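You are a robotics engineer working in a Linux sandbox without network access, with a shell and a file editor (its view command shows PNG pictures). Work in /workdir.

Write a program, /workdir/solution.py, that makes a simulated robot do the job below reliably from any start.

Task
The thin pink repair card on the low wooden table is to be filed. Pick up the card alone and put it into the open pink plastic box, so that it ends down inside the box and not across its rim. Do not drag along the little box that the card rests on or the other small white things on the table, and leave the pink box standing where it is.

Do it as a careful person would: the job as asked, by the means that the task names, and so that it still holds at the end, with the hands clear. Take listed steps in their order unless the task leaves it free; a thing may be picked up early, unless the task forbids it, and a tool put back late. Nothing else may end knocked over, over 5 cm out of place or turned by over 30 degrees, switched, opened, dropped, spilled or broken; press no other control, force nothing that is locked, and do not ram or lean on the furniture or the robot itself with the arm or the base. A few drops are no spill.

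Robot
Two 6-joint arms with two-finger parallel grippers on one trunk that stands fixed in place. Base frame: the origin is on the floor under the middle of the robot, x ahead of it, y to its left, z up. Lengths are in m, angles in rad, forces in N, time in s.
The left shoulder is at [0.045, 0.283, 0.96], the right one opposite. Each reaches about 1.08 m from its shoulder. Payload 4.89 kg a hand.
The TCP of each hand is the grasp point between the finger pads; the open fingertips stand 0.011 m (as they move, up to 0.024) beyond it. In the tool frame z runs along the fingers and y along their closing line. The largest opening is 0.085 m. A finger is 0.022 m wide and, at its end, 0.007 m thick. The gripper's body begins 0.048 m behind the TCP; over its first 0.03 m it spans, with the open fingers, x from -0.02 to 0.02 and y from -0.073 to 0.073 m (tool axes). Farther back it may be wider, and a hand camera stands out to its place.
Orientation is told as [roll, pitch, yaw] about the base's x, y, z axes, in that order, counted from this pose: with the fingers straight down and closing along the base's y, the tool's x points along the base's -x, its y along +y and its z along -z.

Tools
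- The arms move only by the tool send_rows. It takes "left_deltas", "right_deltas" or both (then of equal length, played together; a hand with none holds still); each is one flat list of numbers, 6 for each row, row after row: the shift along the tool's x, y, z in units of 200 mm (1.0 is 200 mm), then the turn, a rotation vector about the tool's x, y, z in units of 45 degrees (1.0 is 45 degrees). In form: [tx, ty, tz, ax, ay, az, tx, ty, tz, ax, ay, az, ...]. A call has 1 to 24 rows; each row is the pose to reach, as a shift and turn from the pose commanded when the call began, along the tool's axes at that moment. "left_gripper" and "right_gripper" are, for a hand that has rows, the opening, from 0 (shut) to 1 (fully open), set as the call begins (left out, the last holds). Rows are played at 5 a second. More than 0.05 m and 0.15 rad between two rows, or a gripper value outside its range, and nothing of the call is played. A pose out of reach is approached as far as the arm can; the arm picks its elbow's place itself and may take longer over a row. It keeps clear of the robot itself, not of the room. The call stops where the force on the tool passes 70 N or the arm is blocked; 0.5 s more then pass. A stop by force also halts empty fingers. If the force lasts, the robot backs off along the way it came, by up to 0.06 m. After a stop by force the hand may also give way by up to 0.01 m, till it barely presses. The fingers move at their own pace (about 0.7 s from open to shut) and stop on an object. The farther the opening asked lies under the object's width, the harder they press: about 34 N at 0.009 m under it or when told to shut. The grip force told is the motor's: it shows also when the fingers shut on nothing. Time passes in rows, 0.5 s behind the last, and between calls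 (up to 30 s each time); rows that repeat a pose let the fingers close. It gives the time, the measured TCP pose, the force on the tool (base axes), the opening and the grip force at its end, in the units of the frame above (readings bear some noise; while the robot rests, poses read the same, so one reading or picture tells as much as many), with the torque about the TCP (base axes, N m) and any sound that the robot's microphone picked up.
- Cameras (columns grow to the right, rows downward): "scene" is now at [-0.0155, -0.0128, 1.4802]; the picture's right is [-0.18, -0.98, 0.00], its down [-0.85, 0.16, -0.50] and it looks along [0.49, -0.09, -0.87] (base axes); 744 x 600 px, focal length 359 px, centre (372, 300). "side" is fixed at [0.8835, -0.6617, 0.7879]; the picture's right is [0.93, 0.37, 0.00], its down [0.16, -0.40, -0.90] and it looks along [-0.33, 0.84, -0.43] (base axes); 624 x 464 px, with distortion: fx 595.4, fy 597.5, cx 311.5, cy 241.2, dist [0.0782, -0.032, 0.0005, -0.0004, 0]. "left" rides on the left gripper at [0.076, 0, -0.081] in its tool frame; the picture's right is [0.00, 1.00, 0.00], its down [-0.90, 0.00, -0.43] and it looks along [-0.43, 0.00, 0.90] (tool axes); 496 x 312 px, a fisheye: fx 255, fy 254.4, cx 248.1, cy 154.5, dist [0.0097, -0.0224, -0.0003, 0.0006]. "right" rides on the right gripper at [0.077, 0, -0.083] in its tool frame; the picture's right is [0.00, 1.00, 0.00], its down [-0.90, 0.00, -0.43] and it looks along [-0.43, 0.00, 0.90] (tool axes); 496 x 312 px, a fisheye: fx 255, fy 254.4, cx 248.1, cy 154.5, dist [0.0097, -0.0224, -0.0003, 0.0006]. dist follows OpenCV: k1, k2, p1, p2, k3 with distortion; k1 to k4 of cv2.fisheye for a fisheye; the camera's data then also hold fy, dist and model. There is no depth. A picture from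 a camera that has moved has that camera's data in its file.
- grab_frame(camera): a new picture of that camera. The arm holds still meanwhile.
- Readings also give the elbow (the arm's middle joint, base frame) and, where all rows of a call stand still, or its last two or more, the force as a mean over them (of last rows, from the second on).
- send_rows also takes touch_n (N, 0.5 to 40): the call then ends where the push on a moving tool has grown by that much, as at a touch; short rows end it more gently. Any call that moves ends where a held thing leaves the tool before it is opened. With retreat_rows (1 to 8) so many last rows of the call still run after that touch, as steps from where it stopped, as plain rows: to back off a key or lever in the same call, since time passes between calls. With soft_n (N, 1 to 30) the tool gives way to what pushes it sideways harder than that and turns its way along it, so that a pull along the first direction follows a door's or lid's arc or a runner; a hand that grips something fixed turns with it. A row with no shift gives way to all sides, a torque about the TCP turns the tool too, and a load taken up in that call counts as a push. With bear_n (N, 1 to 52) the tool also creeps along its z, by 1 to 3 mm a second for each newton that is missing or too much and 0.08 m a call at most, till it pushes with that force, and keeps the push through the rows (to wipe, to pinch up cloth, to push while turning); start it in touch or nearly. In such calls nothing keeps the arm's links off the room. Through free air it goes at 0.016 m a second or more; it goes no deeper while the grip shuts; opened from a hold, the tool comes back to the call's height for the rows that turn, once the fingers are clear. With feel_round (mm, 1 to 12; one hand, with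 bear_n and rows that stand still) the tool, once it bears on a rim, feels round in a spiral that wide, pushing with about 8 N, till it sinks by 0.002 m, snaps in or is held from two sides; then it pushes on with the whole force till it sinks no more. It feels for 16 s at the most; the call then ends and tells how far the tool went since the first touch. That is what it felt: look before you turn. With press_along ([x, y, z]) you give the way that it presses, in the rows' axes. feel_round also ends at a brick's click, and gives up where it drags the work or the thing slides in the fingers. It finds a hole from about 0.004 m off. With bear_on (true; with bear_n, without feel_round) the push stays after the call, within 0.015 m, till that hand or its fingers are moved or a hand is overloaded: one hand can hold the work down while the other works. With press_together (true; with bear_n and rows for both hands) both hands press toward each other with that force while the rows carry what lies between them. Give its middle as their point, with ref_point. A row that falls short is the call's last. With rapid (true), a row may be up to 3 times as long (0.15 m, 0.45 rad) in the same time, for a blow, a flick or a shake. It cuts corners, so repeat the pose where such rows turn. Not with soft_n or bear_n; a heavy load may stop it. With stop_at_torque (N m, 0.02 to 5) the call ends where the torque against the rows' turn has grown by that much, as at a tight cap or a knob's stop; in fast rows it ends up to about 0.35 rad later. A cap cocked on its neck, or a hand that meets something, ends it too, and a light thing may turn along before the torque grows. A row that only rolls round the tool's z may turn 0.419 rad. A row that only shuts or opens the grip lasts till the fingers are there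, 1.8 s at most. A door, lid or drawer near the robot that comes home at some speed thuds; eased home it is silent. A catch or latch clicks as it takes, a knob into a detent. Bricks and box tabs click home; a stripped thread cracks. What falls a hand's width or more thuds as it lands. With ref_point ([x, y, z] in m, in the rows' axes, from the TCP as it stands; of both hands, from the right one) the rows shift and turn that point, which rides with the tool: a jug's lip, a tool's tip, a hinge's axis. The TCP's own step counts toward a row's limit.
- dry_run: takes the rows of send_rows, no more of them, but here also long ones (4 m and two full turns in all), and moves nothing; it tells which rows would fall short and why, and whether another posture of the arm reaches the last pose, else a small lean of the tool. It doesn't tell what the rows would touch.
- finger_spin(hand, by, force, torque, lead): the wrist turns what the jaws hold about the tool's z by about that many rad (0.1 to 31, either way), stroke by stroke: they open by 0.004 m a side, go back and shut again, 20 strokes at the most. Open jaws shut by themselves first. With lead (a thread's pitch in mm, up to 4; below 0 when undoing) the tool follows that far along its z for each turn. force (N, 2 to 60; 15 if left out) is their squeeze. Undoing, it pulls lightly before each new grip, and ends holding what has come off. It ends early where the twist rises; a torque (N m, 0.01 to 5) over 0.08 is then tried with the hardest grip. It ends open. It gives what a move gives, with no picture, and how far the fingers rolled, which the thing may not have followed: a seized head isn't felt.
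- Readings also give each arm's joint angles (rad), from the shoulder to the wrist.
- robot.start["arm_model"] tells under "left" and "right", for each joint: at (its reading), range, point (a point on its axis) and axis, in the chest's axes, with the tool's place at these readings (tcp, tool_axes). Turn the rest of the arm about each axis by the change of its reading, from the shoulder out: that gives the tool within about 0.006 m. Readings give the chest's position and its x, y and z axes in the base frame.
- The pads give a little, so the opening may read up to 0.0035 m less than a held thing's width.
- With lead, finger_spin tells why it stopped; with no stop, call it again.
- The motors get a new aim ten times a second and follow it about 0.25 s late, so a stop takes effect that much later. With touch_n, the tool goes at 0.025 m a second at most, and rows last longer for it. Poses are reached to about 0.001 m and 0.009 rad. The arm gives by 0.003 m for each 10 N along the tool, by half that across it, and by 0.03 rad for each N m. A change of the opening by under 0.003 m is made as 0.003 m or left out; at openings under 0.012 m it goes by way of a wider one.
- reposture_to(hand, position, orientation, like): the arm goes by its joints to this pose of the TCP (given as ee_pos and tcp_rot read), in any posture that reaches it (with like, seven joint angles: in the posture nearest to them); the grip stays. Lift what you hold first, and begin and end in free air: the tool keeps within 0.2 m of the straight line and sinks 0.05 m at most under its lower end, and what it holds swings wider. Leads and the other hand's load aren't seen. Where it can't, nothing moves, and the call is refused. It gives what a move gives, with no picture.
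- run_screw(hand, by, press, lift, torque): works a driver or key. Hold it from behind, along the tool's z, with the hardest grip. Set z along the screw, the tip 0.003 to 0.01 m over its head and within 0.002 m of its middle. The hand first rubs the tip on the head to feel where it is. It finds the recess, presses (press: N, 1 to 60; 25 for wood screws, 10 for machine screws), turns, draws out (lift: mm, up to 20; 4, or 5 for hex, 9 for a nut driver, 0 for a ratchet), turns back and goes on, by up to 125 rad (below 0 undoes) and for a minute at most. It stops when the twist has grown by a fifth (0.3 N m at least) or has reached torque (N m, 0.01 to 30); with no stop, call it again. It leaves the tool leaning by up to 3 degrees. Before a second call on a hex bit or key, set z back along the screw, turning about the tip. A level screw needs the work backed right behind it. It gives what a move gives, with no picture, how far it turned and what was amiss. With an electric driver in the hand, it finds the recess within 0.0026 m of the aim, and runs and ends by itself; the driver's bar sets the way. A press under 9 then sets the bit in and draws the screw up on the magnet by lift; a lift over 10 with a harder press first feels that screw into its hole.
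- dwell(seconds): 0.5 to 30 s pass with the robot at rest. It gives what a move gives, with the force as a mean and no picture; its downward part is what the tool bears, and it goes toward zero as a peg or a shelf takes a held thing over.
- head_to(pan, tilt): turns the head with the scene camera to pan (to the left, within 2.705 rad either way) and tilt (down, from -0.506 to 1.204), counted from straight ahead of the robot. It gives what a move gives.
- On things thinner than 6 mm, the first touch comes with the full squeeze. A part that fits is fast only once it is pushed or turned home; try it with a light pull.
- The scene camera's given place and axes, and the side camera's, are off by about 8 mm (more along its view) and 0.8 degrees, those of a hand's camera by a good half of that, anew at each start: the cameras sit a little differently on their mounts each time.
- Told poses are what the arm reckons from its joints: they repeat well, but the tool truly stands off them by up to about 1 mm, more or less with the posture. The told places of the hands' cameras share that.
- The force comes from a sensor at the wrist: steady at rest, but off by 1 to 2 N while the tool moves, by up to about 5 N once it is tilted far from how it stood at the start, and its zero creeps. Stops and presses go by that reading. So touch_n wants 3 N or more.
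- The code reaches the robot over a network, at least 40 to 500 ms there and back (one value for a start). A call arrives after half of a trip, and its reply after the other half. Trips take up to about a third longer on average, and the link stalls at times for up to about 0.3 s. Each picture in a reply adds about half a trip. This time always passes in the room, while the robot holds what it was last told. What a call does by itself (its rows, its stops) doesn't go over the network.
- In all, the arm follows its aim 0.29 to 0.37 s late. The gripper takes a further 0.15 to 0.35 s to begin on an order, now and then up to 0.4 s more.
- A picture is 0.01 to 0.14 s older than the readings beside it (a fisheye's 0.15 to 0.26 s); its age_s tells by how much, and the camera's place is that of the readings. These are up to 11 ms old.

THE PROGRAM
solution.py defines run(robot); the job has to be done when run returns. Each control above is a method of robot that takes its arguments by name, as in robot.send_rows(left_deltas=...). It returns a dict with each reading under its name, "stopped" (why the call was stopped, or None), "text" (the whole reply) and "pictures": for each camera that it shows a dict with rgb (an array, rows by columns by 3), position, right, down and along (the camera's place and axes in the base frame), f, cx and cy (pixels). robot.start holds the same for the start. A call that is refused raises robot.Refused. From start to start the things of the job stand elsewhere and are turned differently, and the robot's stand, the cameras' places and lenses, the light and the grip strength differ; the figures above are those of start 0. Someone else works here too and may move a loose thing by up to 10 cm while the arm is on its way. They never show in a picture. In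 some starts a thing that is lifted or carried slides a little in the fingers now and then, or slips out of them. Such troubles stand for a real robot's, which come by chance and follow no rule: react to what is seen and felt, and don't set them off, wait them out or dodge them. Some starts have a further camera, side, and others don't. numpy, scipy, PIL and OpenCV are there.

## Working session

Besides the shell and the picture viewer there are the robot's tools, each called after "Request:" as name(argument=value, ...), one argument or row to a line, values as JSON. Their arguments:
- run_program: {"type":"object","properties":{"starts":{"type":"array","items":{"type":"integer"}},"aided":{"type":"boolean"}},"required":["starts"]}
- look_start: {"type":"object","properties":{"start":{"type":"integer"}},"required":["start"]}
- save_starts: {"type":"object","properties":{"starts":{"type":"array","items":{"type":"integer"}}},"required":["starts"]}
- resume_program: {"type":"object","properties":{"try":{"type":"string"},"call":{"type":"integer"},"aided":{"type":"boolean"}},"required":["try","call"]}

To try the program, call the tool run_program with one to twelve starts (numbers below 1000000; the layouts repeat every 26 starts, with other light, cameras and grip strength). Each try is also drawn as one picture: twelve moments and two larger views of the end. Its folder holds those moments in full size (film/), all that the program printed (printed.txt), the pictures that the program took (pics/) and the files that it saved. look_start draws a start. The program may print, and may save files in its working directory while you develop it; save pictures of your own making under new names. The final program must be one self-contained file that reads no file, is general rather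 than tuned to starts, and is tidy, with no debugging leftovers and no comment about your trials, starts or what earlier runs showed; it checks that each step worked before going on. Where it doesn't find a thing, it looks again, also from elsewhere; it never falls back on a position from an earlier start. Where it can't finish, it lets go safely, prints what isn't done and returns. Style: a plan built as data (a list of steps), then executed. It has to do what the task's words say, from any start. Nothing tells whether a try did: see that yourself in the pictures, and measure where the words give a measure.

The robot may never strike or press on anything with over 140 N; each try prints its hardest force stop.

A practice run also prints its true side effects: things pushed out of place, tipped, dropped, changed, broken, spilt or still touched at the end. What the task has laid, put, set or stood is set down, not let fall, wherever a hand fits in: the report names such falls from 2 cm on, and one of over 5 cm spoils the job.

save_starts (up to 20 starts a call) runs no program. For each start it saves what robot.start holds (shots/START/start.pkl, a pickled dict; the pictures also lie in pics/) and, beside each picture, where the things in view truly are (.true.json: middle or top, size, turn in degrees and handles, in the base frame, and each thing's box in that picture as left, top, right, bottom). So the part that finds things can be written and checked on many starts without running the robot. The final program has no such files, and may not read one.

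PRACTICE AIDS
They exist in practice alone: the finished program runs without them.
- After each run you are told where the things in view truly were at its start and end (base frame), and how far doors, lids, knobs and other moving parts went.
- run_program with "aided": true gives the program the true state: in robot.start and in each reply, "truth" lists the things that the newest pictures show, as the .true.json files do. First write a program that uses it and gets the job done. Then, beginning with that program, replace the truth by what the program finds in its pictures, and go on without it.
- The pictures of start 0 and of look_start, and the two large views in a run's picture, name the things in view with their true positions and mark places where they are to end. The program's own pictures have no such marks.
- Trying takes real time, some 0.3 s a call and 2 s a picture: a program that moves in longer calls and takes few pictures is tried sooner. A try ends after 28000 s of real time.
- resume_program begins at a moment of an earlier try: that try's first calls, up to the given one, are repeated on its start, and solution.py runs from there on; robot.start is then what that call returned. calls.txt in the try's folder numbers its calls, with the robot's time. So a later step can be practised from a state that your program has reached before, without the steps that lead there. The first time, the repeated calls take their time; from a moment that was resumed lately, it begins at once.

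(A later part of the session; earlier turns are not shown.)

```bash
cd /workdir && cp main.py solution.py && wc -l solution.py && cat solution.py
```

```text
737 solution.py
"""File the pink repair card in the open pink box, with the right arm.

The card overhangs the little box that it rests on. The hand comes in nearly level, slips one finger
under the free end, lifts that end and pinches the card by its faces. It then dips the far end down
to the floor of the pink box, opens and draws back. Where the box lies across the arm's way, the
card is first turned on its rest, so that it can be taken by a corner.

Lengths are in m and angles in degrees. A place is [x, y, z, heading] in the base frame; a pose is
a 4 x 4 matrix.
"""
from collections import namedtuple

import cv2
import numpy as np
from scipy.ndimage import gaussian_filter1d, map_coordinates
from scipy.optimize import least_squares
from scipy.spatial.transform import Rotation

# The things. Half sizes are along and across; the box's outline is a superellipse.
CARD_HALF = np.array([0.0637, 0.0382])
RIM_HALF = np.array([0.0832, 0.0670])
FLOOR_INSIDE, RIM_INSIDE = np.array([0.073, 0.058]), np.array([0.079, 0.063])
BOX_POWER, BOX_DEPTH, BOX_HEIGHT = 5.7, 0.062, 0.066
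EDGE_THICKNESS = 0.0025
PINK_FROM, CARD_TONE, BOX_FROM = 0.115, 0.19, 0.255

# The right arm and its hand.
ARM_BASE = np.array([0.06, -0.42, 0.96])
UPPER_ARM, FOREARM, WRIST_SIDE, WRIST_DROP, WRIST_TO_TCP = 0.425, 0.392, 0.134, 0.1, 0.242
SHOULDER_LIMIT = np.radians(112)
FINGERS_DOWN = np.diag([-1.0, 1.0, -1.0])
TIP, FULL_OPENING = 0.024, 0.085
HAND_PROFILE = [  # behind the fingertips, half width, half height of the shut hand
    (0.000, 0.011, 0.008), (0.008, 0.011, 0.013), (0.020, 0.011, 0.013), (0.030, 0.011, 0.014),
    (0.037, 0.018, 0.017), (0.041, 0.018, 0.024), (0.044, 0.018, 0.030), (0.052, 0.018, 0.037),
    (0.060, 0.018, 0.043), (0.070, 0.018, 0.052), (0.080, 0.018, 0.060), (0.100, 0.018, 0.061)]
HAND_CAMERA = [(0.09, -0.025, -0.06), (0.09, 0.025, -0.06), (0.1, -0.025, -0.1)]

# The way of working.
ENTRY_PITCHES = 18, 28, 28, 18, 28  # one for each attempt; the steeper one needs no table edge near the card
ENTRY_OPENING, RELEASE_OPENING = 0.022, 0.012
ROOM_FOR_FINGER = 0.022
TOUCH_N = 5
READY = [0.55, -0.22, 0.6], (35, 30, 90)
HEAD_GLANCES = [(0, 1.05), (0.5, 1.05), (-0.5, 1.05), (0, 0.7), (0.9, 0.8), (-0.9, 0.8)]
View = namedtuple("View", "things azimuth pitch roll distance")
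BOX_VIEW = View(("box",), 25, 50, 90, 0.24)
SURVEY = [View(("card", "box"), 35, 45, 90, 0.33), BOX_VIEW, View(("card",), 75, 35, 90, 0.22),
          View(("card",), 45, 50, 90, 0.22), View(("card",), 28, 35, 0, 0.22)]
# hold: the fingertips' place on the card and the fingers' skew to it.
# lie: how the card must be shifted and turned on its rest for the hand to get at that hold.
Grip = namedtuple("Grip", "hold lie")
STRAIGHT_GRIP = Grip(hold=(-0.045, 0.013, 10), lie=(0, 0, 0))
GRIPS = [STRAIGHT_GRIP, Grip(hold=(-0.043, 0.019, -18), lie=(0, 0, 0)),
         Grip(hold=(-0.0435, -0.0155, 40), lie=(-0.008, 0.006, -25))]

Step = namedtuple("Step", "what action args", defaults=[()])
Outline = namedtuple("Outline", "thing rays eye axes focal")


class Setback(Exception):
    """A step did not work; the hand is made safe and the job is planned anew."""


# ---------------------------------------------------------------- geometry

def frame(position, axes=np.eye(3)):
    """Pose or stack of poses from positions and rotation matrices."""
    position = np.asarray(position, float)
    pose = np.zeros(np.broadcast_shapes(position.shape[:-1], axes.shape[:-2]) + (4, 4))
    pose[..., :3, :3], pose[..., :3, 3], pose[..., 3, 3] = axes, position, 1
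    return pose


def about(axis, angle):
    """Rotation or stack of rotations about an axis."""
    return Rotation.from_rotvec(np.radians(angle)[..., None] * axis).as_matrix()


X, Y, Z = np.eye(3)


def flat(x, y, z, heading):
    """Pose or stack of poses of something that lies level."""
    return frame(np.stack(np.broadcast_arrays(x, y, z), -1), about(Z, heading))


def carry(poses, points):
    """Points given in the axes of a pose or stack of poses, in the outer frame."""
    return points @ np.swapaxes(poses[..., :3, :3], -1, -2) + poses[..., None, :3, 3]


def half_turn(angle):
    """The same line's direction, between -90 and 90."""
    return (angle + 90) % 180 - 90


def tool_axes(azimuth, pitch, roll=0):
    """Fingers along azimuth and down by pitch; roll 0 has one above the other, 90 the camera on top."""
    return about(Z, azimuth) @ about(Y, pitch) @ np.column_stack([Y, Z, X]) @ about(Z, roll)


def hand_on_card(hold, pitch=0, ahead=0, up=0):
    """Tool pose in the card's axes, with the fingertips shifted from a hold."""
    along, across, skew = np.asarray(hold, float).T
    return flat(along, across, 0, skew) @ frame([ahead, 0, up], tool_axes(0, pitch)) @ frame(-TIP * Z)


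def solve_arm(poses):
    """Joint angles (rad) with the wrist turned forward, and the reach that is left over."""
    x, y, z, position = np.moveaxis(poses[..., :3, :], -1, 0)
    wrist = position - WRIST_TO_TCP * z - ARM_BASE
    pan = (np.arctan2(wrist[..., 1], wrist[..., 0])
           - np.arcsin(WRIST_SIDE / np.hypot(wrist[..., 0], wrist[..., 1])))
    out, side, _ = np.moveaxis(about(Z, np.degrees(pan)), -1, 0)
    drop = np.cross(side, z)
    drop /= np.linalg.norm(drop, axis=-1, keepdims=True)
    end = wrist - WRIST_DROP * drop
    far, high = (end * out).sum(-1), end[..., 2]
    span, bearing = np.hypot(far, high), np.arctan2(far, high)
    elbow = np.arccos(np.clip((span**2 - UPPER_ARM**2 - FOREARM**2) / (2 * UPPER_ARM * FOREARM), -1, 1))
    shoulder = bearing - np.arctan2(FOREARM * np.sin(elbow), UPPER_ARM + FOREARM * np.cos(elbow))
    bend = shoulder + elbow + np.pi / 2 - np.arctan2((drop * out).sum(-1), drop[..., 2])
    joints = [pan, shoulder, 0 * pan, elbow, (bend + np.pi / 2) % (2 * np.pi) - np.pi / 2,
              -np.arccos((z * side).sum(-1)), np.arctan2((drop * y).sum(-1), -(drop * x).sum(-1))]
    from_low_elbow = np.hypot(far - UPPER_ARM * np.sin(SHOULDER_LIMIT), high - UPPER_ARM * np.cos(SHOULDER_LIMIT))
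    spare = np.where(bearing > SHOULDER_LIMIT, FOREARM - from_low_elbow, UPPER_ARM + FOREARM - span)
    return np.stack(joints, -1), spare


def maximise(score, middle, spread, low=-np.inf, high=np.inf, samples=1200, rounds=14):
    """Cross-entropy search; returns the best sample and its score."""
    random = np.random.default_rng(0)
    covariance = np.diag(np.square(spread))
    for _ in range(rounds):
        tried = np.clip(random.multivariate_normal(middle, covariance, samples), low, high)
        values = score(tried)
        best = tried[np.argsort(-values)[:samples // 15]]
        middle, covariance = best.mean(0), 1.5 * np.cov(best.T)
    return best[0], values.max()


# ---------------------------------------------------------------- the way into the box

def card_border(grow=0.0, count=5):
    """Points round the card's edge, in its own axes."""
    run = np.linspace(-1, 1, count)
    sides = np.array([p for t in run for p in ((t, 1), (t, -1), (1, t), (-1, t))], float)
    return np.c_[sides * (CARD_HALF + grow), np.zeros(len(sides))]


CARD_POINTS = np.unique(card_border(count=3), axis=0)
HAND_POINTS = np.array([(i * wide, j * (high + RELEASE_OPENING / 2), TIP - behind)
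                        for behind, wide, high in HAND_PROFILE for i in (-1, 1) for j in (-1, 1)] + HAND_CAMERA)


def superellipse(points, half):
    """Signed distance of points from the box's outline, and the outward direction."""
    scaled = np.abs(points) / half + 1e-9
    size = (scaled**BOX_POWER).sum(-1) ** (1 / BOX_POWER)
    slope = (scaled / size[..., None]) ** (BOX_POWER - 1) / half
    steep = np.linalg.norm(slope, axis=-1)
    return (size - 1) / steep, slope * np.sign(points) / steep[..., None]


def rim_ring(grow):
    """Points round the box's rim, in its own axes."""
    circle = about(Z, np.arange(0, 360, 6)) @ X
    return circle * np.r_[RIM_HALF + grow, 0] / np.linalg.norm(circle, BOX_POWER, axis=1, keepdims=True)


def box_floor(box):
    return flat(*(box - [0, 0, BOX_DEPTH, 0]))


def room_in_box(points):
    """Least distance of each set of points from the walls, in the axes of the box's floor."""
    height = points[..., 2]
    half = FLOOR_INSIDE + np.clip(height / BOX_DEPTH, 0, 1)[..., None] * (RIM_INSIDE - FLOOR_INSIDE)
    return np.maximum(-superellipse(points[..., :2], half)[0], height - BOX_DEPTH).min(-1)


def leaning_card(leans):
    """Poses of the card as it leans in the box and as it then comes to lie, in the floor's axes.

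    A lean holds the x, y and heading at which the card comes to lie, the direction in which it
    dips (from that heading), its tilt and the gap under its lowest corner.
    """
    x, y, heading, dip, tilt, gap = leans.T
    lying = flat(x, y, 0, heading)
    downhill = about(Z, heading + dip) @ X
    pivot = downhill * (carry(lying, CARD_POINTS) @ downhill[..., None]).max(-2)
    tip_over = frame(pivot + gap[..., None] * Z, about(np.cross(Z, downhill), tilt)) @ frame(-pivot)
    return tip_over @ lying, lying


def plan_lean(hold, box):
    """The lean that leaves card and hand the most room within the arm's reach, and that room."""
    def room(leans):
        card, lying = leaning_card(leans)
        hand = card @ hand_on_card(hold)
        walls = np.minimum(0.012, [room_in_box(carry(card, CARD_POINTS)) - 0.003,
                                   room_in_box(carry(lying, CARD_POINTS)) + 0.004,
                                   room_in_box(carry(hand, HAND_POINTS)) + 0.002])
        too_far = np.maximum(0.001 - solve_arm(box_floor(box) @ hand)[1], 0)
        return walls.min(0) + 0.05 * walls.mean(0) - 3 * too_far

    def score(leans):
        _, _, _, dip, tilt, gap = leans.T
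        return room(leans) - 4e-5 * tilt - 5e-5 * np.abs(dip) - 0.15 * gap

    lean, _ = maximise(score, [0, 0, 0, 0, 40, 0.006], [0.01, 0.01, 15, 30, 15, 0.005],
                       low=[-1, -1, -90, -90, 25, 0.003], high=[1, 1, 90, 90, 70, 0.012])
    return lean, room(lean)


# ---------------------------------------------------------------- seeing

def pinkness(picture):
    """Magenta content of each pixel, plain and as a tone that does not depend on the light."""
    red, green, blue = cv2.GaussianBlur(picture["rgb"].astype(np.float32), (0, 0), 0.7).transpose(2, 0, 1)
    magenta = (red + blue) / 2 - green
    return magenta, np.minimum(magenta, 1.3 * (red - green)) / (red + 30)


def lens(picture):
    """OpenCV's module, camera matrix and distortion for a picture."""
    matrix = np.array([[picture["f"], 0, picture["cx"]],
                       [0, picture.get("fy", picture["f"]), picture["cy"]], [0, 0, 1]], float)
    module = cv2.fisheye if picture.get("model") == "fisheye" else cv2
    return module, matrix, np.array(picture.get("dist", [0] * 5), float)


def told_camera(picture):
    return np.array(picture["position"]), np.array([picture["right"], picture["down"], picture["along"]]).T


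def true_camera(eye, axes, mount):
    """A camera's place and axes, put right by the shift and turn (rad) of its mount."""
    return eye + axes @ mount[:3], axes @ Rotation.from_rotvec(mount[3:]).as_matrix()


def largest_contour(region):
    contours = cv2.findContours(region.astype(np.uint8), cv2.RETR_EXTERNAL, cv2.CHAIN_APPROX_NONE)[0]
    return max(contours, key=cv2.contourArea)


def edge_points(region, magenta, count=80):
    """Points round a region's hull, each moved to where the magenta falls off most steeply."""
    hull = cv2.convexHull(largest_contour(region))
    contour = largest_contour(cv2.fillConvexPoly(np.zeros(region.shape, np.uint8), hull, 1))
    line = gaussian_filter1d(contour[:, 0].astype(float), 1.5, axis=0, mode="wrap")
    normal = (np.roll(line, -2, 0) - np.roll(line, 2, 0))[:, ::-1] * [1, -1]
    normal *= np.sign(cv2.contourArea(contour, True)) / (np.linalg.norm(normal, axis=1, keepdims=True) + 1e-9)
    chosen = np.linspace(0, len(line), count, endpoint=False).astype(int)
    line, normal = line[chosen], normal[chosen]
    offsets = np.linspace(-4, 4, 33)
    across = line[:, None] + offsets[:, None] * normal[:, None]
    fall = -np.gradient(map_coordinates(magenta, [across[..., 1], across[..., 0]], order=1), axis=1)
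    weight = np.maximum(fall - fall.max(1, keepdims=True) / 2, 0) + 1e-9
    points = line + normal * (weight @ offsets / weight.sum(1))[:, None]
    return points[((points > 4) & (points < np.array(region.shape[::-1]) - 5)).all(1)]


def outlines(picture):
    """Outlines of the pink patches: pale ones may be the card, strong ones the box's rim."""
    magenta, tone = pinkness(picture)
    pink = cv2.morphologyEx((tone > PINK_FROM).astype(np.uint8), cv2.MORPH_OPEN, np.ones((3, 3)))
    _, labels, stats, _ = cv2.connectedComponentsWithStats(pink)
    module, matrix, distortion = lens(picture)
    found = []
    for label in np.flatnonzero(stats[1:, cv2.CC_STAT_AREA] > 120) + 1:
        region = labels == label
        level = np.percentile(tone[region], 80)
        thing = "box" if level > BOX_FROM else "card"
        points = edge_points(region & (tone > 0.75 * level) if thing == "box" else region, magenta)
        if level > PINK_FROM + 0.02 and len(points) > 30:
            plane = module.undistortPoints(points[:, None], matrix, distortion)[:, 0]
            found.append(Outline(thing, np.c_[plane, np.ones(len(plane))], *told_camera(picture), picture["f"]))
    return found


def misfit(outline, place, mount):
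    """How far, in pixels, each point of an outline lies outside the thing at a place."""
    eye, axes = true_camera(outline.eye, outline.axes, mount)
    own = about(Z, place[3])
    rays = outline.rays @ axes.T @ own / np.linalg.norm(outline.rays, axis=1, keepdims=True)
    eye, descent = (eye - place[:3]) @ own, np.maximum(-rays[:, 2], 0.02)
    distance = max(eye[2], 0.01) / descent
    points = eye[:2] + distance[:, None] * rays[:, :2]
    if outline.thing == "box":
        outside, outward = superellipse(points, RIM_HALF)
    else:
        beyond = np.abs(points) - CARD_HALF
        outside, outward = beyond.max(1), np.eye(2)[beyond.argmax(1)]
    slant = np.hypot(1, (outward * rays[:, :2]).sum(1) / descent)
    return outside / slant / distance * outline.focal


def agreement(outline, place, mount):
    """Share of an outline that lies on the thing's edge, which looks thicker from close by."""
    thickness = EDGE_THICKNESS * outline.focal / np.linalg.norm(outline.eye - place[:3])
    return np.mean(np.abs(misfit(outline, place, mount)) < max(thickness, 1.2))


def adjust(seen, places, mount, place_spread=(0, 0, 0, 0), mount_spread=(0, 0)):
    """Fit places and a camera's mount to outlines; a spread says how far each figure may be off."""
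    start = np.concatenate([mount, *places.values()])
    spread = np.r_[np.repeat(mount_spread, 3), np.tile(place_spread, len(places))]
    free = spread > 0

    def unpack(change):
        values = start.copy()
        values[free] += change * spread[free]
        return dict(zip(places, values[6:].reshape(-1, 4))), values[:6]
< truncated lines 318-434 >
...ould")

    def set_opening(self, opening):
        self.reading = self.robot.send_rows(right_deltas=[0.0] * 6, right_gripper=opening / FULL_OPENING)

    def get_ready(self):
        """Go beside the work, with the wrist turned forward so that the hand can be held level low down."""
        position, angles = READY
        goal = frame(position, tool_axes(*angles))
        if self.reading["right_joint angles"][5] > 0:
            orientation = Rotation.from_matrix(goal[:3, :3] @ FINGERS_DOWN).as_euler("xyz")
            self.reading = self.robot.reposture_to(hand="right", position=position, orientation=orientation.tolist(),
                                                   like=solve_arm(goal)[0].tolist())
        self.go(goal, within=0.02, opening=FULL_OPENING)


# ---------------------------------------------------------------- the job

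class Job:
    """What is known of the things, and the steps that work on them."""

    def __init__(self, robot):
        self.robot, self.arm = robot, Arm(robot)
        self.lens_place = (np.linalg.inv(self.arm.pose) @ [*robot.start["pictures"]["right"]["position"], 1])[:3]
        self.mounts = {"right": np.zeros(6), "scene": np.zeros(6)}
        self.places = {}
        self.home = None        # where the card lay before it was touched
        self.hold = None        # how the fingers are on the card, while they are
        self.entry_pitch = ENTRY_PITCHES[0]
        self.lean = None
        self.way_out = []       # poses that lead from the present one to free air
        self.from_head = []     # the outlines in which the head's camera found the things
        self.empty_floor = None
        self.carried = False    # whether the card was lifted and has not been laid back or found since
        self.filed = False

    # -- looking

    def picture(self, camera):
        return self.robot.grab_frame(camera=camera)["pictures"][camera]

    def look(self, view):
        """Aim the hand's camera at things, so that they show clear of the fingers."""
        axes = tool_axes(view.azimuth, view.pitch, view.roll)
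        middle = np.mean([self.places[thing][:3] for thing in view.things], axis=0)
        eye = middle - view.distance * axes @ about(Y, -17) @ Z
        opening = FULL_OPENING if view.roll else ENTRY_OPENING
        self.arm.go(frame(eye - axes @ self.lens_place, axes), within=0.06, opening=opening, settle=True)
        return self.picture("right")

    def find_things(self):
        """Rough places from the head's camera: a box, and a card near it at about its height."""
        self.arm.get_ready()
        for glance in [None] + HEAD_GLANCES:
            if glance:
                self.robot.head_to(pan=glance[0], tilt=glance[1])
                self.robot.dwell(seconds=0.5)
            seen = outlines(self.picture("scene"))
            boxes, cards = (sightings(seen, thing, self.mounts["scene"]) for thing in ("box", "card"))
            for rim, box in boxes:
                if not (0.1 < box[2] < 0.8 and np.linalg.norm(box[:2] - ARM_BASE[:2]) < 1.2):
                    continue
                for edge, card in cards:
                    if abs(card[2] - box[2]) < 0.12 and np.linalg.norm((card - box)[:2]) < 0.6:
                        self.from_head, self.places = [rim, edge], {"box": box, "card": card}
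                        return
        raise Setback("no pink box with a card near it is to be seen")

    def measure_things(self):
        """Exact places from several views; these also tell how the cameras sit on their mounts."""
        seen = []
        for view in SURVEY:
            picture = self.look(view)
            in_view = outlines(picture)
            for thing in view.things:
                for outline, place in sightings(in_view, thing, self.mounts["right"], self.places[thing])[:1]:
                    seen.append(outline)
                    self.places[thing] = place
                    if thing == "box":
                        self.empty_floor = floor_tone(tone_reader(picture, self.mounts["right"]), place)
        things = [outline.thing for outline in seen]
        if things.count("card") < 3 or things.count("box") < 1:
            raise Setback("the hand's camera does not show the card and the box well enough")
        places, mount = adjust(seen, self.places, np.zeros(6), (0.1, 0.1, 0.1, 30), (0.003, 0.005))
        if max(np.median(np.abs(misfit(o, places[o.thing], mount))) for o in seen) > 2:
            raise Setback("something moved while it was measured")
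        _, head_mount = adjust(self.from_head, places, np.zeros(6), mount_spread=(0.008, 0.012))
        if min(agreement(o, places[o.thing], head_mount) for o in self.from_head) < 0.6:
            raise Setback("something moved since it was found")
        places["box"][3] = half_turn(places["box"][3])
        places["card"][3] = 45 + half_turn(places["card"][3] - 45)
        self.places, self.mounts, self.carried = places, {"right": mount, "scene": head_mount}, False
        if self.home is None or np.linalg.norm((places["card"] - self.home)[:3]) > 0.03:
            self.home = places["card"].copy()
        if places["card"][2] - (places["box"][2] - BOX_HEIGHT) < ROOM_FOR_FINGER:
            raise Setback("there is no room for a finger under the card")

    def locate(self, thing, camera, picture):
        """A thing's place on its known level and how far that is from where it was, if it shows."""
        old = self.places[thing]
        for _, new in sightings(outlines(picture), thing, self.mounts[camera], old, height_spread=0):
            new[3] = old[3] + half_turn(new[3] - old[3])
            return new, np.linalg.norm((new - old)[:2]) + CARD_HALF[0] * np.radians(abs(new[3] - old[3]))
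        return None, None

    # -- on the card's rest

    def at_card(self, hold, stage):
        """Tool poses round the card as it lies on its rest."""
        pitch, ahead, up = {"viewing": (30, -0.06, 0.05),
                            "above": (self.entry_pitch, -0.045, 0.04),
                            "before": (self.entry_pitch, -0.038, -0.005),
                            "under": (self.entry_pitch, 0.002, -0.005),
                            "raised": (10, 0.002, 0.019),
                            "lifted": (10, 0.002, 0.08)}[stage]
        return flat(*self.places["card"]) @ hand_on_card(hold, pitch, ahead, up)

    def sight_card(self, hold):
        self.arm.go(self.at_card(hold, "viewing"), opening=ENTRY_OPENING, settle=True)
        place, moved = self.locate("card", "right", self.picture("right"))
        if place is None or moved > 0.02:
            raise Setback("the card is not where it was")
        self.places["card"] = place

    def slip_under(self, hold):
        self.way_out = [self.at_card(hold, "above")]
        self.arm.go(self.at_card(hold, "above"))
        self.arm.go(self.at_card(hold, "before"), touch_n=TOUCH_N)
        self.way_out.insert(0, self.at_card(hold, "before"))
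        self.arm.go(self.at_card(hold, "under"), touch_n=TOUCH_N)

    def pinch(self, hold):
        self.hold = hold
        self.arm.go(self.at_card(hold, "raised"), speed=0.035, touch_n=TOUCH_N)
        self.arm.set_opening(0)
        self.check_pinch()

    def check_pinch(self):
        if self.arm.opening < 0.001:
            raise Setback("the card is not in the fingers")
        if self.arm.opening > 0.006:
            raise Setback("the fingers have not shut on the card alone")

    def swing_card(self, place):
        start = self.places["card"]
        for share in (1 / 3, 2 / 3, 1):
            self.places["card"] = start + share * (place - start)
            self.arm.go(self.at_card(self.hold, "raised"))
            self.check_pinch()

    def lay_on_rest(self):
        hold, self.hold, self.carried = self.hold, None, False
        self.way_out = [self.at_card(hold, "before"), self.at_card(hold, "above")]
        self.arm.set_opening(ENTRY_OPENING)
        self.arm.go(self.at_card(hold, "under"), speed=0.035, within=0.01)
        self.withdraw()

    def withdraw(self):
        while self.way_out:
            self.arm.go(self.way_out.pop(0), speed=0.1, within=0.03)

    # -- into the box

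    def lift_card(self):
        self.way_out, self.carried = [], True
        self.arm.go(self.at_card(self.hold, "lifted"), speed=0.1)
        self.check_pinch()

    def inspect_hold(self):
        """Show the card to the head's camera on the way; note if it has slid or the box was moved."""
        position = self.arm.pose[:3, 3] + 0.3 * (self.places["box"] - self.places["card"])[:3] * [1, 1, 0]
        self.arm.go(frame(position, tool_axes(45, 10)), settle=True)
        self.check_pinch()
        picture, tool = self.picture("scene"), self.arm.pose
        tone_at = tone_reader(picture, self.mounts["scene"])
        hold, best = maximise(lambda holds: card_contrast(tone_at, tool @ np.linalg.inv(hand_on_card(holds))),
                              self.hold, [0.005, 0.005, 8], samples=600, rounds=6)
        if best > 0.05 and (np.abs(hold - self.hold) > [0.004, 0.004, 3]).any():
            self.hold = hold
        place, moved = self.locate("box", "scene", picture)
        if place is not None and moved > 0.005:
            self.places["box"] = place

    def over_box(self, tilt=None, gap=None, back=0.0):
        """Tool pose for the planned lean, or for one with another tilt and gap that stays back from it."""
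        lean = self.lean.copy()
        if tilt is not None:
            lean[4:] = tilt, gap
        shift = frame(-back * about(Z, lean[2] + lean[3]) @ X)
        return box_floor(self.places["box"]) @ shift @ leaning_card(lean)[0] @ hand_on_card(self.hold)

    def hover_over_box(self):
        """Bring the card's far end over the opening, and make sure that the box still stands there."""
        box = self.places["box"]
        self.lean, room = plan_lean(self.hold, box)
        if room < -0.003:
            raise Setback("card and hand do not fit into the box with this hold")
        self.arm.go(self.over_box(25, BOX_DEPTH + 0.02, 0.025), speed=0.15, settle=True)
        self.check_pinch()
        tone_at = tone_reader(self.picture("right"), self.mounts["right"])
        _, best = maximise(lambda p: rim_contrast(tone_at, flat(p[:, 0], p[:, 1], box[2], p[:, 2])),
                           box[[0, 1, 3]], [0.04, 0.04, 10], samples=600, rounds=8)
        if rim_contrast(tone_at, flat(*box)) < max(0.75 * best, 0.2):
            raise Setback("the box is not where it was")

    def lower_card(self):
        down = self.over_box()
        self.way_out = [frame(0.035 * Z) @ down, self.arm.pose]
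        self.arm.go(self.way_out[0], speed=0.1)
        self.check_pinch()
        self.arm.go(down, within=0.012, touch_n=TOUCH_N)

    def release_card(self):
        off_card = self.arm.pose @ frame(-0.038 * Z)
        self.hold, self.way_out = None, [frame(0.05 * Z) @ off_card]
        self.arm.set_opening(RELEASE_OPENING)
        self.arm.go(off_card, speed=0.025, within=0.01)
        self.withdraw()

    def confirm_filed(self):
        """Look down into the box: its floor must be paler than when it was empty, and its rim clear."""
        picture = self.look(BOX_VIEW)
        found = sightings(outlines(picture), "box", self.mounts["right"], self.places["box"])
        if not found:
            raise Setback("the box is not where it was")
        tone_at, box = tone_reader(picture, self.mounts["right"]), found[0][1]
        if floor_tone(tone_at, box) > 0.87 * self.empty_floor:
            raise Setback("the card does not show on the floor of the box")
        if not rim_is_clear(tone_at, box, picture["position"]):
            raise Setback("the card lies on the rim")
        self.filed = True

    # -- after a setback

    def make_safe(self):
        """Lay a card that is still held back on its rest, and take the hand up into free air."""
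        if self.hold is not None:
            raised = self.at_card(self.hold, "raised")
            at_rest = np.linalg.norm(self.arm.way_to(raised)[0]) < 0.03
            if not at_rest and self.arm.opening > 0.001:
                self.withdraw()
                self.arm.go(self.at_card(self.hold, "lifted"), speed=0.15, within=0.02)
                self.arm.go(raised, within=0.03, touch_n=TOUCH_N)
                at_rest = True
            if at_rest:
                self.lay_on_rest()
        self.hold = None
        self.withdraw()
        self.arm.go(frame(max(0.5 - self.arm.pose[2, 3], 0) * Z) @ self.arm.pose, within=0.1)


# ---------------------------------------------------------------- the plan

def survey_plan(job):
    return [Step("find the card and the box", job.find_things),
            Step("measure where they are", job.measure_things)]


def pinch_plan(job, hold):
    return [Step("look at the card from close by", job.sight_card, (hold,)),
            Step("slip a finger under its free end", job.slip_under, (hold,)),
            Step("raise that end and pinch it", job.pinch, (hold,))]


def filing_plan(job):
    """The steps for the grip that leaves the most room in the box as it stands."""
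    grip = max(GRIPS, key=lambda g: plan_lean(g.hold, job.places["box"])[1] - 0.002 * any(g.lie))
    along, across, turn = grip.lie
    place = job.home + [*about(Z, job.home[3]) @ [along, across, 0], turn]
    plan = []
    if abs(place[3] - job.places["card"][3]) > 6:
        plan += pinch_plan(job, STRAIGHT_GRIP.hold)
        plan += [Step("turn the card just above its rest", job.swing_card, (place,)),
                 Step("lay it on its rest again", job.lay_on_rest)]
    return plan + pinch_plan(job, grip.hold) + [
        Step("lift the card", job.lift_card),
        Step("see how it sits in the fingers", job.inspect_hold),
        Step("bring it over the box", job.hover_over_box),
        Step("lower its far end to the floor of the box", job.lower_card),
        Step("let go and draw back", job.release_card),
        Step("see that it lies in the box", job.confirm_filed)]


def execute(robot, plan):
    """Run the steps in their order; returns whether all of them worked."""
    for step in plan:
        try:
            step.action(*step.args)
        except (Setback, robot.Refused) as trouble:
            print(f"Could not {step.what}: {trouble}")
            return False
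    return True


def run(robot):
    job = Job(robot)
    for pitch in ENTRY_PITCHES:
        job.entry_pitch = pitch
        if not (execute(robot, survey_plan(job)) and execute(robot, filing_plan(job))):
            execute(robot, [Step("let go safely", job.make_safe)])
            if job.carried:
                execute(robot, [Step("find the card in the box", job.confirm_filed)])
        if job.filed:
            break
    execute(robot, [Step("take the hand away", job.arm.get_ready)])
    print("Done: the card lies in the pink box." if job.filed else "Not done: the card is not down in the pink box.")
```

```bash
cd /workdir && sed -n 315,440p solution.py; python -m pyflakes solution.py 2>&1 | head
```

```text
        return dict(zip(places, values[6:].reshape(-1, 4))), values[:6]

    def residuals(change, tolerance):
        fitted, camera = unpack(change)
        pixels = np.concatenate([misfit(outline, fitted[outline.thing], camera) for outline in seen])
        return np.r_[np.sign(pixels) * np.sqrt(np.log1p((pixels / tolerance) ** 2)) * tolerance / 2, change]

    change = np.zeros(free.sum())
    for tolerance in (4.0, 0.7):
        change = least_squares(residuals, change, args=(tolerance,), max_nfev=40).x
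    return unpack(change)


def rough_place(outline):
    """The place at which the thing would look as large as its outline."""
    rays = outline.rays @ outline.axes.T
    slopes = rays[:, :2] / np.maximum(-rays[:, 2:], 0.02)
    middle, (length, width), heading = cv2.minAreaRect(slopes.astype(np.float32))
    half = RIM_HALF if outline.thing == "box" else CARD_HALF
    depth = 2 * np.sqrt(half.prod() / max(length * width, 1e-6))
    return np.r_[outline.eye + depth * np.r_[middle, -1], heading + 90 * (width > length)]


def sightings(seen, thing, mount, expected=None, height_spread=0.3):
    """Each outline that has the thing's shape, with its place; the best fit comes first."""
    found = []
    for outline in (o for o in seen if o.thing == thing):
        guesses = [rough_place(outline)]
        if expected is not None:
            guesses = [expected, np.r_[guesses[0][:2], expected[2], guesses[0][3]]]
        for guess in guesses:
            place = adjust([outline], {thing: guess}, mount, (0.3, 0.3, height_spread, 90))[0][thing]
            share = agreement(outline, place, mount)
            if share > 0.6 and (expected is None or np.linalg.norm((place - expected)[:3]) < 0.16):
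                found.append((share, outline, place))
    return [entry[1:] for entry in sorted(found, key=lambda entry: -entry[0])]


def tone_reader(picture, mount):
    """A function that tells the tone that the picture shows at points of the base frame."""
    tone = pinkness(picture)[1]
    eye, axes = true_camera(*told_camera(picture), mount)
    module, matrix, distortion = lens(picture)

    def tone_at(points):
        ahead = ((points - eye) @ axes).reshape(-1, 1, 3)
        pixels = module.projectPoints(ahead, np.zeros(3), np.zeros(3), matrix, distortion)[0]
        return map_coordinates(tone, pixels[:, 0, ::-1].T, order=1, mode="nearest").reshape(points.shape[:-1])

    return tone_at


def card_contrast(tone_at, poses):
    """How much more card-coloured it is just inside the card's edge than outside, for each pose."""
    inside, outside = (np.abs(tone_at(carry(poses, card_border(grow, 12))) - CARD_TONE) for grow in (-0.004, 0.004))
    return (outside - inside).mean(-1)


def rim_contrast(tone_at, poses):
    """Share of the rim that has the box's tone just inside it and not outside, for each pose."""
    inside, outside = (np.interp(tone_at(carry(poses, rim_ring(grow))), [CARD_TONE, BOX_FROM + 0.02], [0, 1])
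                       for grow in (-0.005, 0.005))
    return (inside - outside).mean(-1)


def floor_tone(tone_at, box):
    """Tone of the middle of the box's floor as a share of its walls' tone; the card makes it paler."""
    middle = np.array([(x, y, 0) for x in np.linspace(-0.045, 0.045, 9) for y in np.linspace(-0.02, 0.02, 5)])
    walls = tone_at(carry(flat(*box), rim_ring(-0.012)))
    return np.median(tone_at(carry(box_floor(box), middle))) / np.percentile(walls, 70)


def rim_is_clear(tone_at, box, eye):
    """Whether the card neither reaches out over the rim nor hides the top of the walls that face the eye."""
    beside = tone_at(carry(flat(*box), rim_ring(0.012)))
    wall = carry(flat(*box), rim_ring(-0.005) - 0.008 * Z)
    top = tone_at(wall[((box[:3] - wall) * (eye - wall))[:, :2].sum(1) > 0.002])
    return np.mean(beside > (PINK_FROM + CARD_TONE) / 2) < 0.05 and np.mean(top < 0.8 * np.median(top)) < 0.08


# ---------------------------------------------------------------- the arm

class Arm:
    """The right arm, moved to poses in the base frame."""

    def __init__(self, robot):
        self.robot, self.reading = robot, robot.start

    @property
    def pose(self):
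        axes = Rotation.from_euler("xyz", self.reading["right_tcp_rot"]).as_matrix() @ FINGERS_DOWN
        return frame(self.reading["right_ee_pos"], axes)

    @property
    def opening(self):
        return self.reading["right_grip_width"]

    def way_to(self, goal):
        """Shift and turn (rad) to a pose, in the tool's axes."""
        change = np.linalg.inv(self.pose) @ goal
        return change[:3, 3], Rotation.from_matrix(change[:3, :3]).as_rotvec()

    def go(self, goal, speed=0.2, within=0.005, opening=None, settle=False, **options):
        """Move in a straight line, and make sure of getting there."""
        if opening is not None:
            options["right_gripper"] = opening / FULL_OPENING
        for _ in range(3):
            shift, turn = self.way_to(goal)
            count = int(max(np.linalg.norm(shift) / (speed / 5), np.linalg.norm(turn) / 0.13)) + 1
            shares = np.minimum(np.arange(1, count + 1 + 3 * settle) / count, 1)
            rows = np.outer(shares[:24], np.r_[shift / 0.2, turn / (np.pi / 4)])
            self.reading = self.robot.send_rows(right_deltas=rows.ravel().tolist(), **options)
            shift, turn = self.way_to(goal)
            there = np.linalg.norm(shift) + 0.1 * np.linalg.norm(turn) < within
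            if there and len(shares) <= 24 or self.reading["stopped"]:
                break
        if not there:
            raise Setback(self.reading["stopped"] or "the hand did not get where it should")

    def set_opening(self, opening):
        self.reading = self.robot.send_rows(right_deltas=[0.0] * 6, right_gripper=opening / FULL_OPENING)

    def get_ready(self):
        """Go beside the work, with the wrist turned forward so that the hand can be held level low down."""
        position, angles = READY
        goal = frame(position, tool_axes(*angles))
python3.13: No module named pyflakes
```

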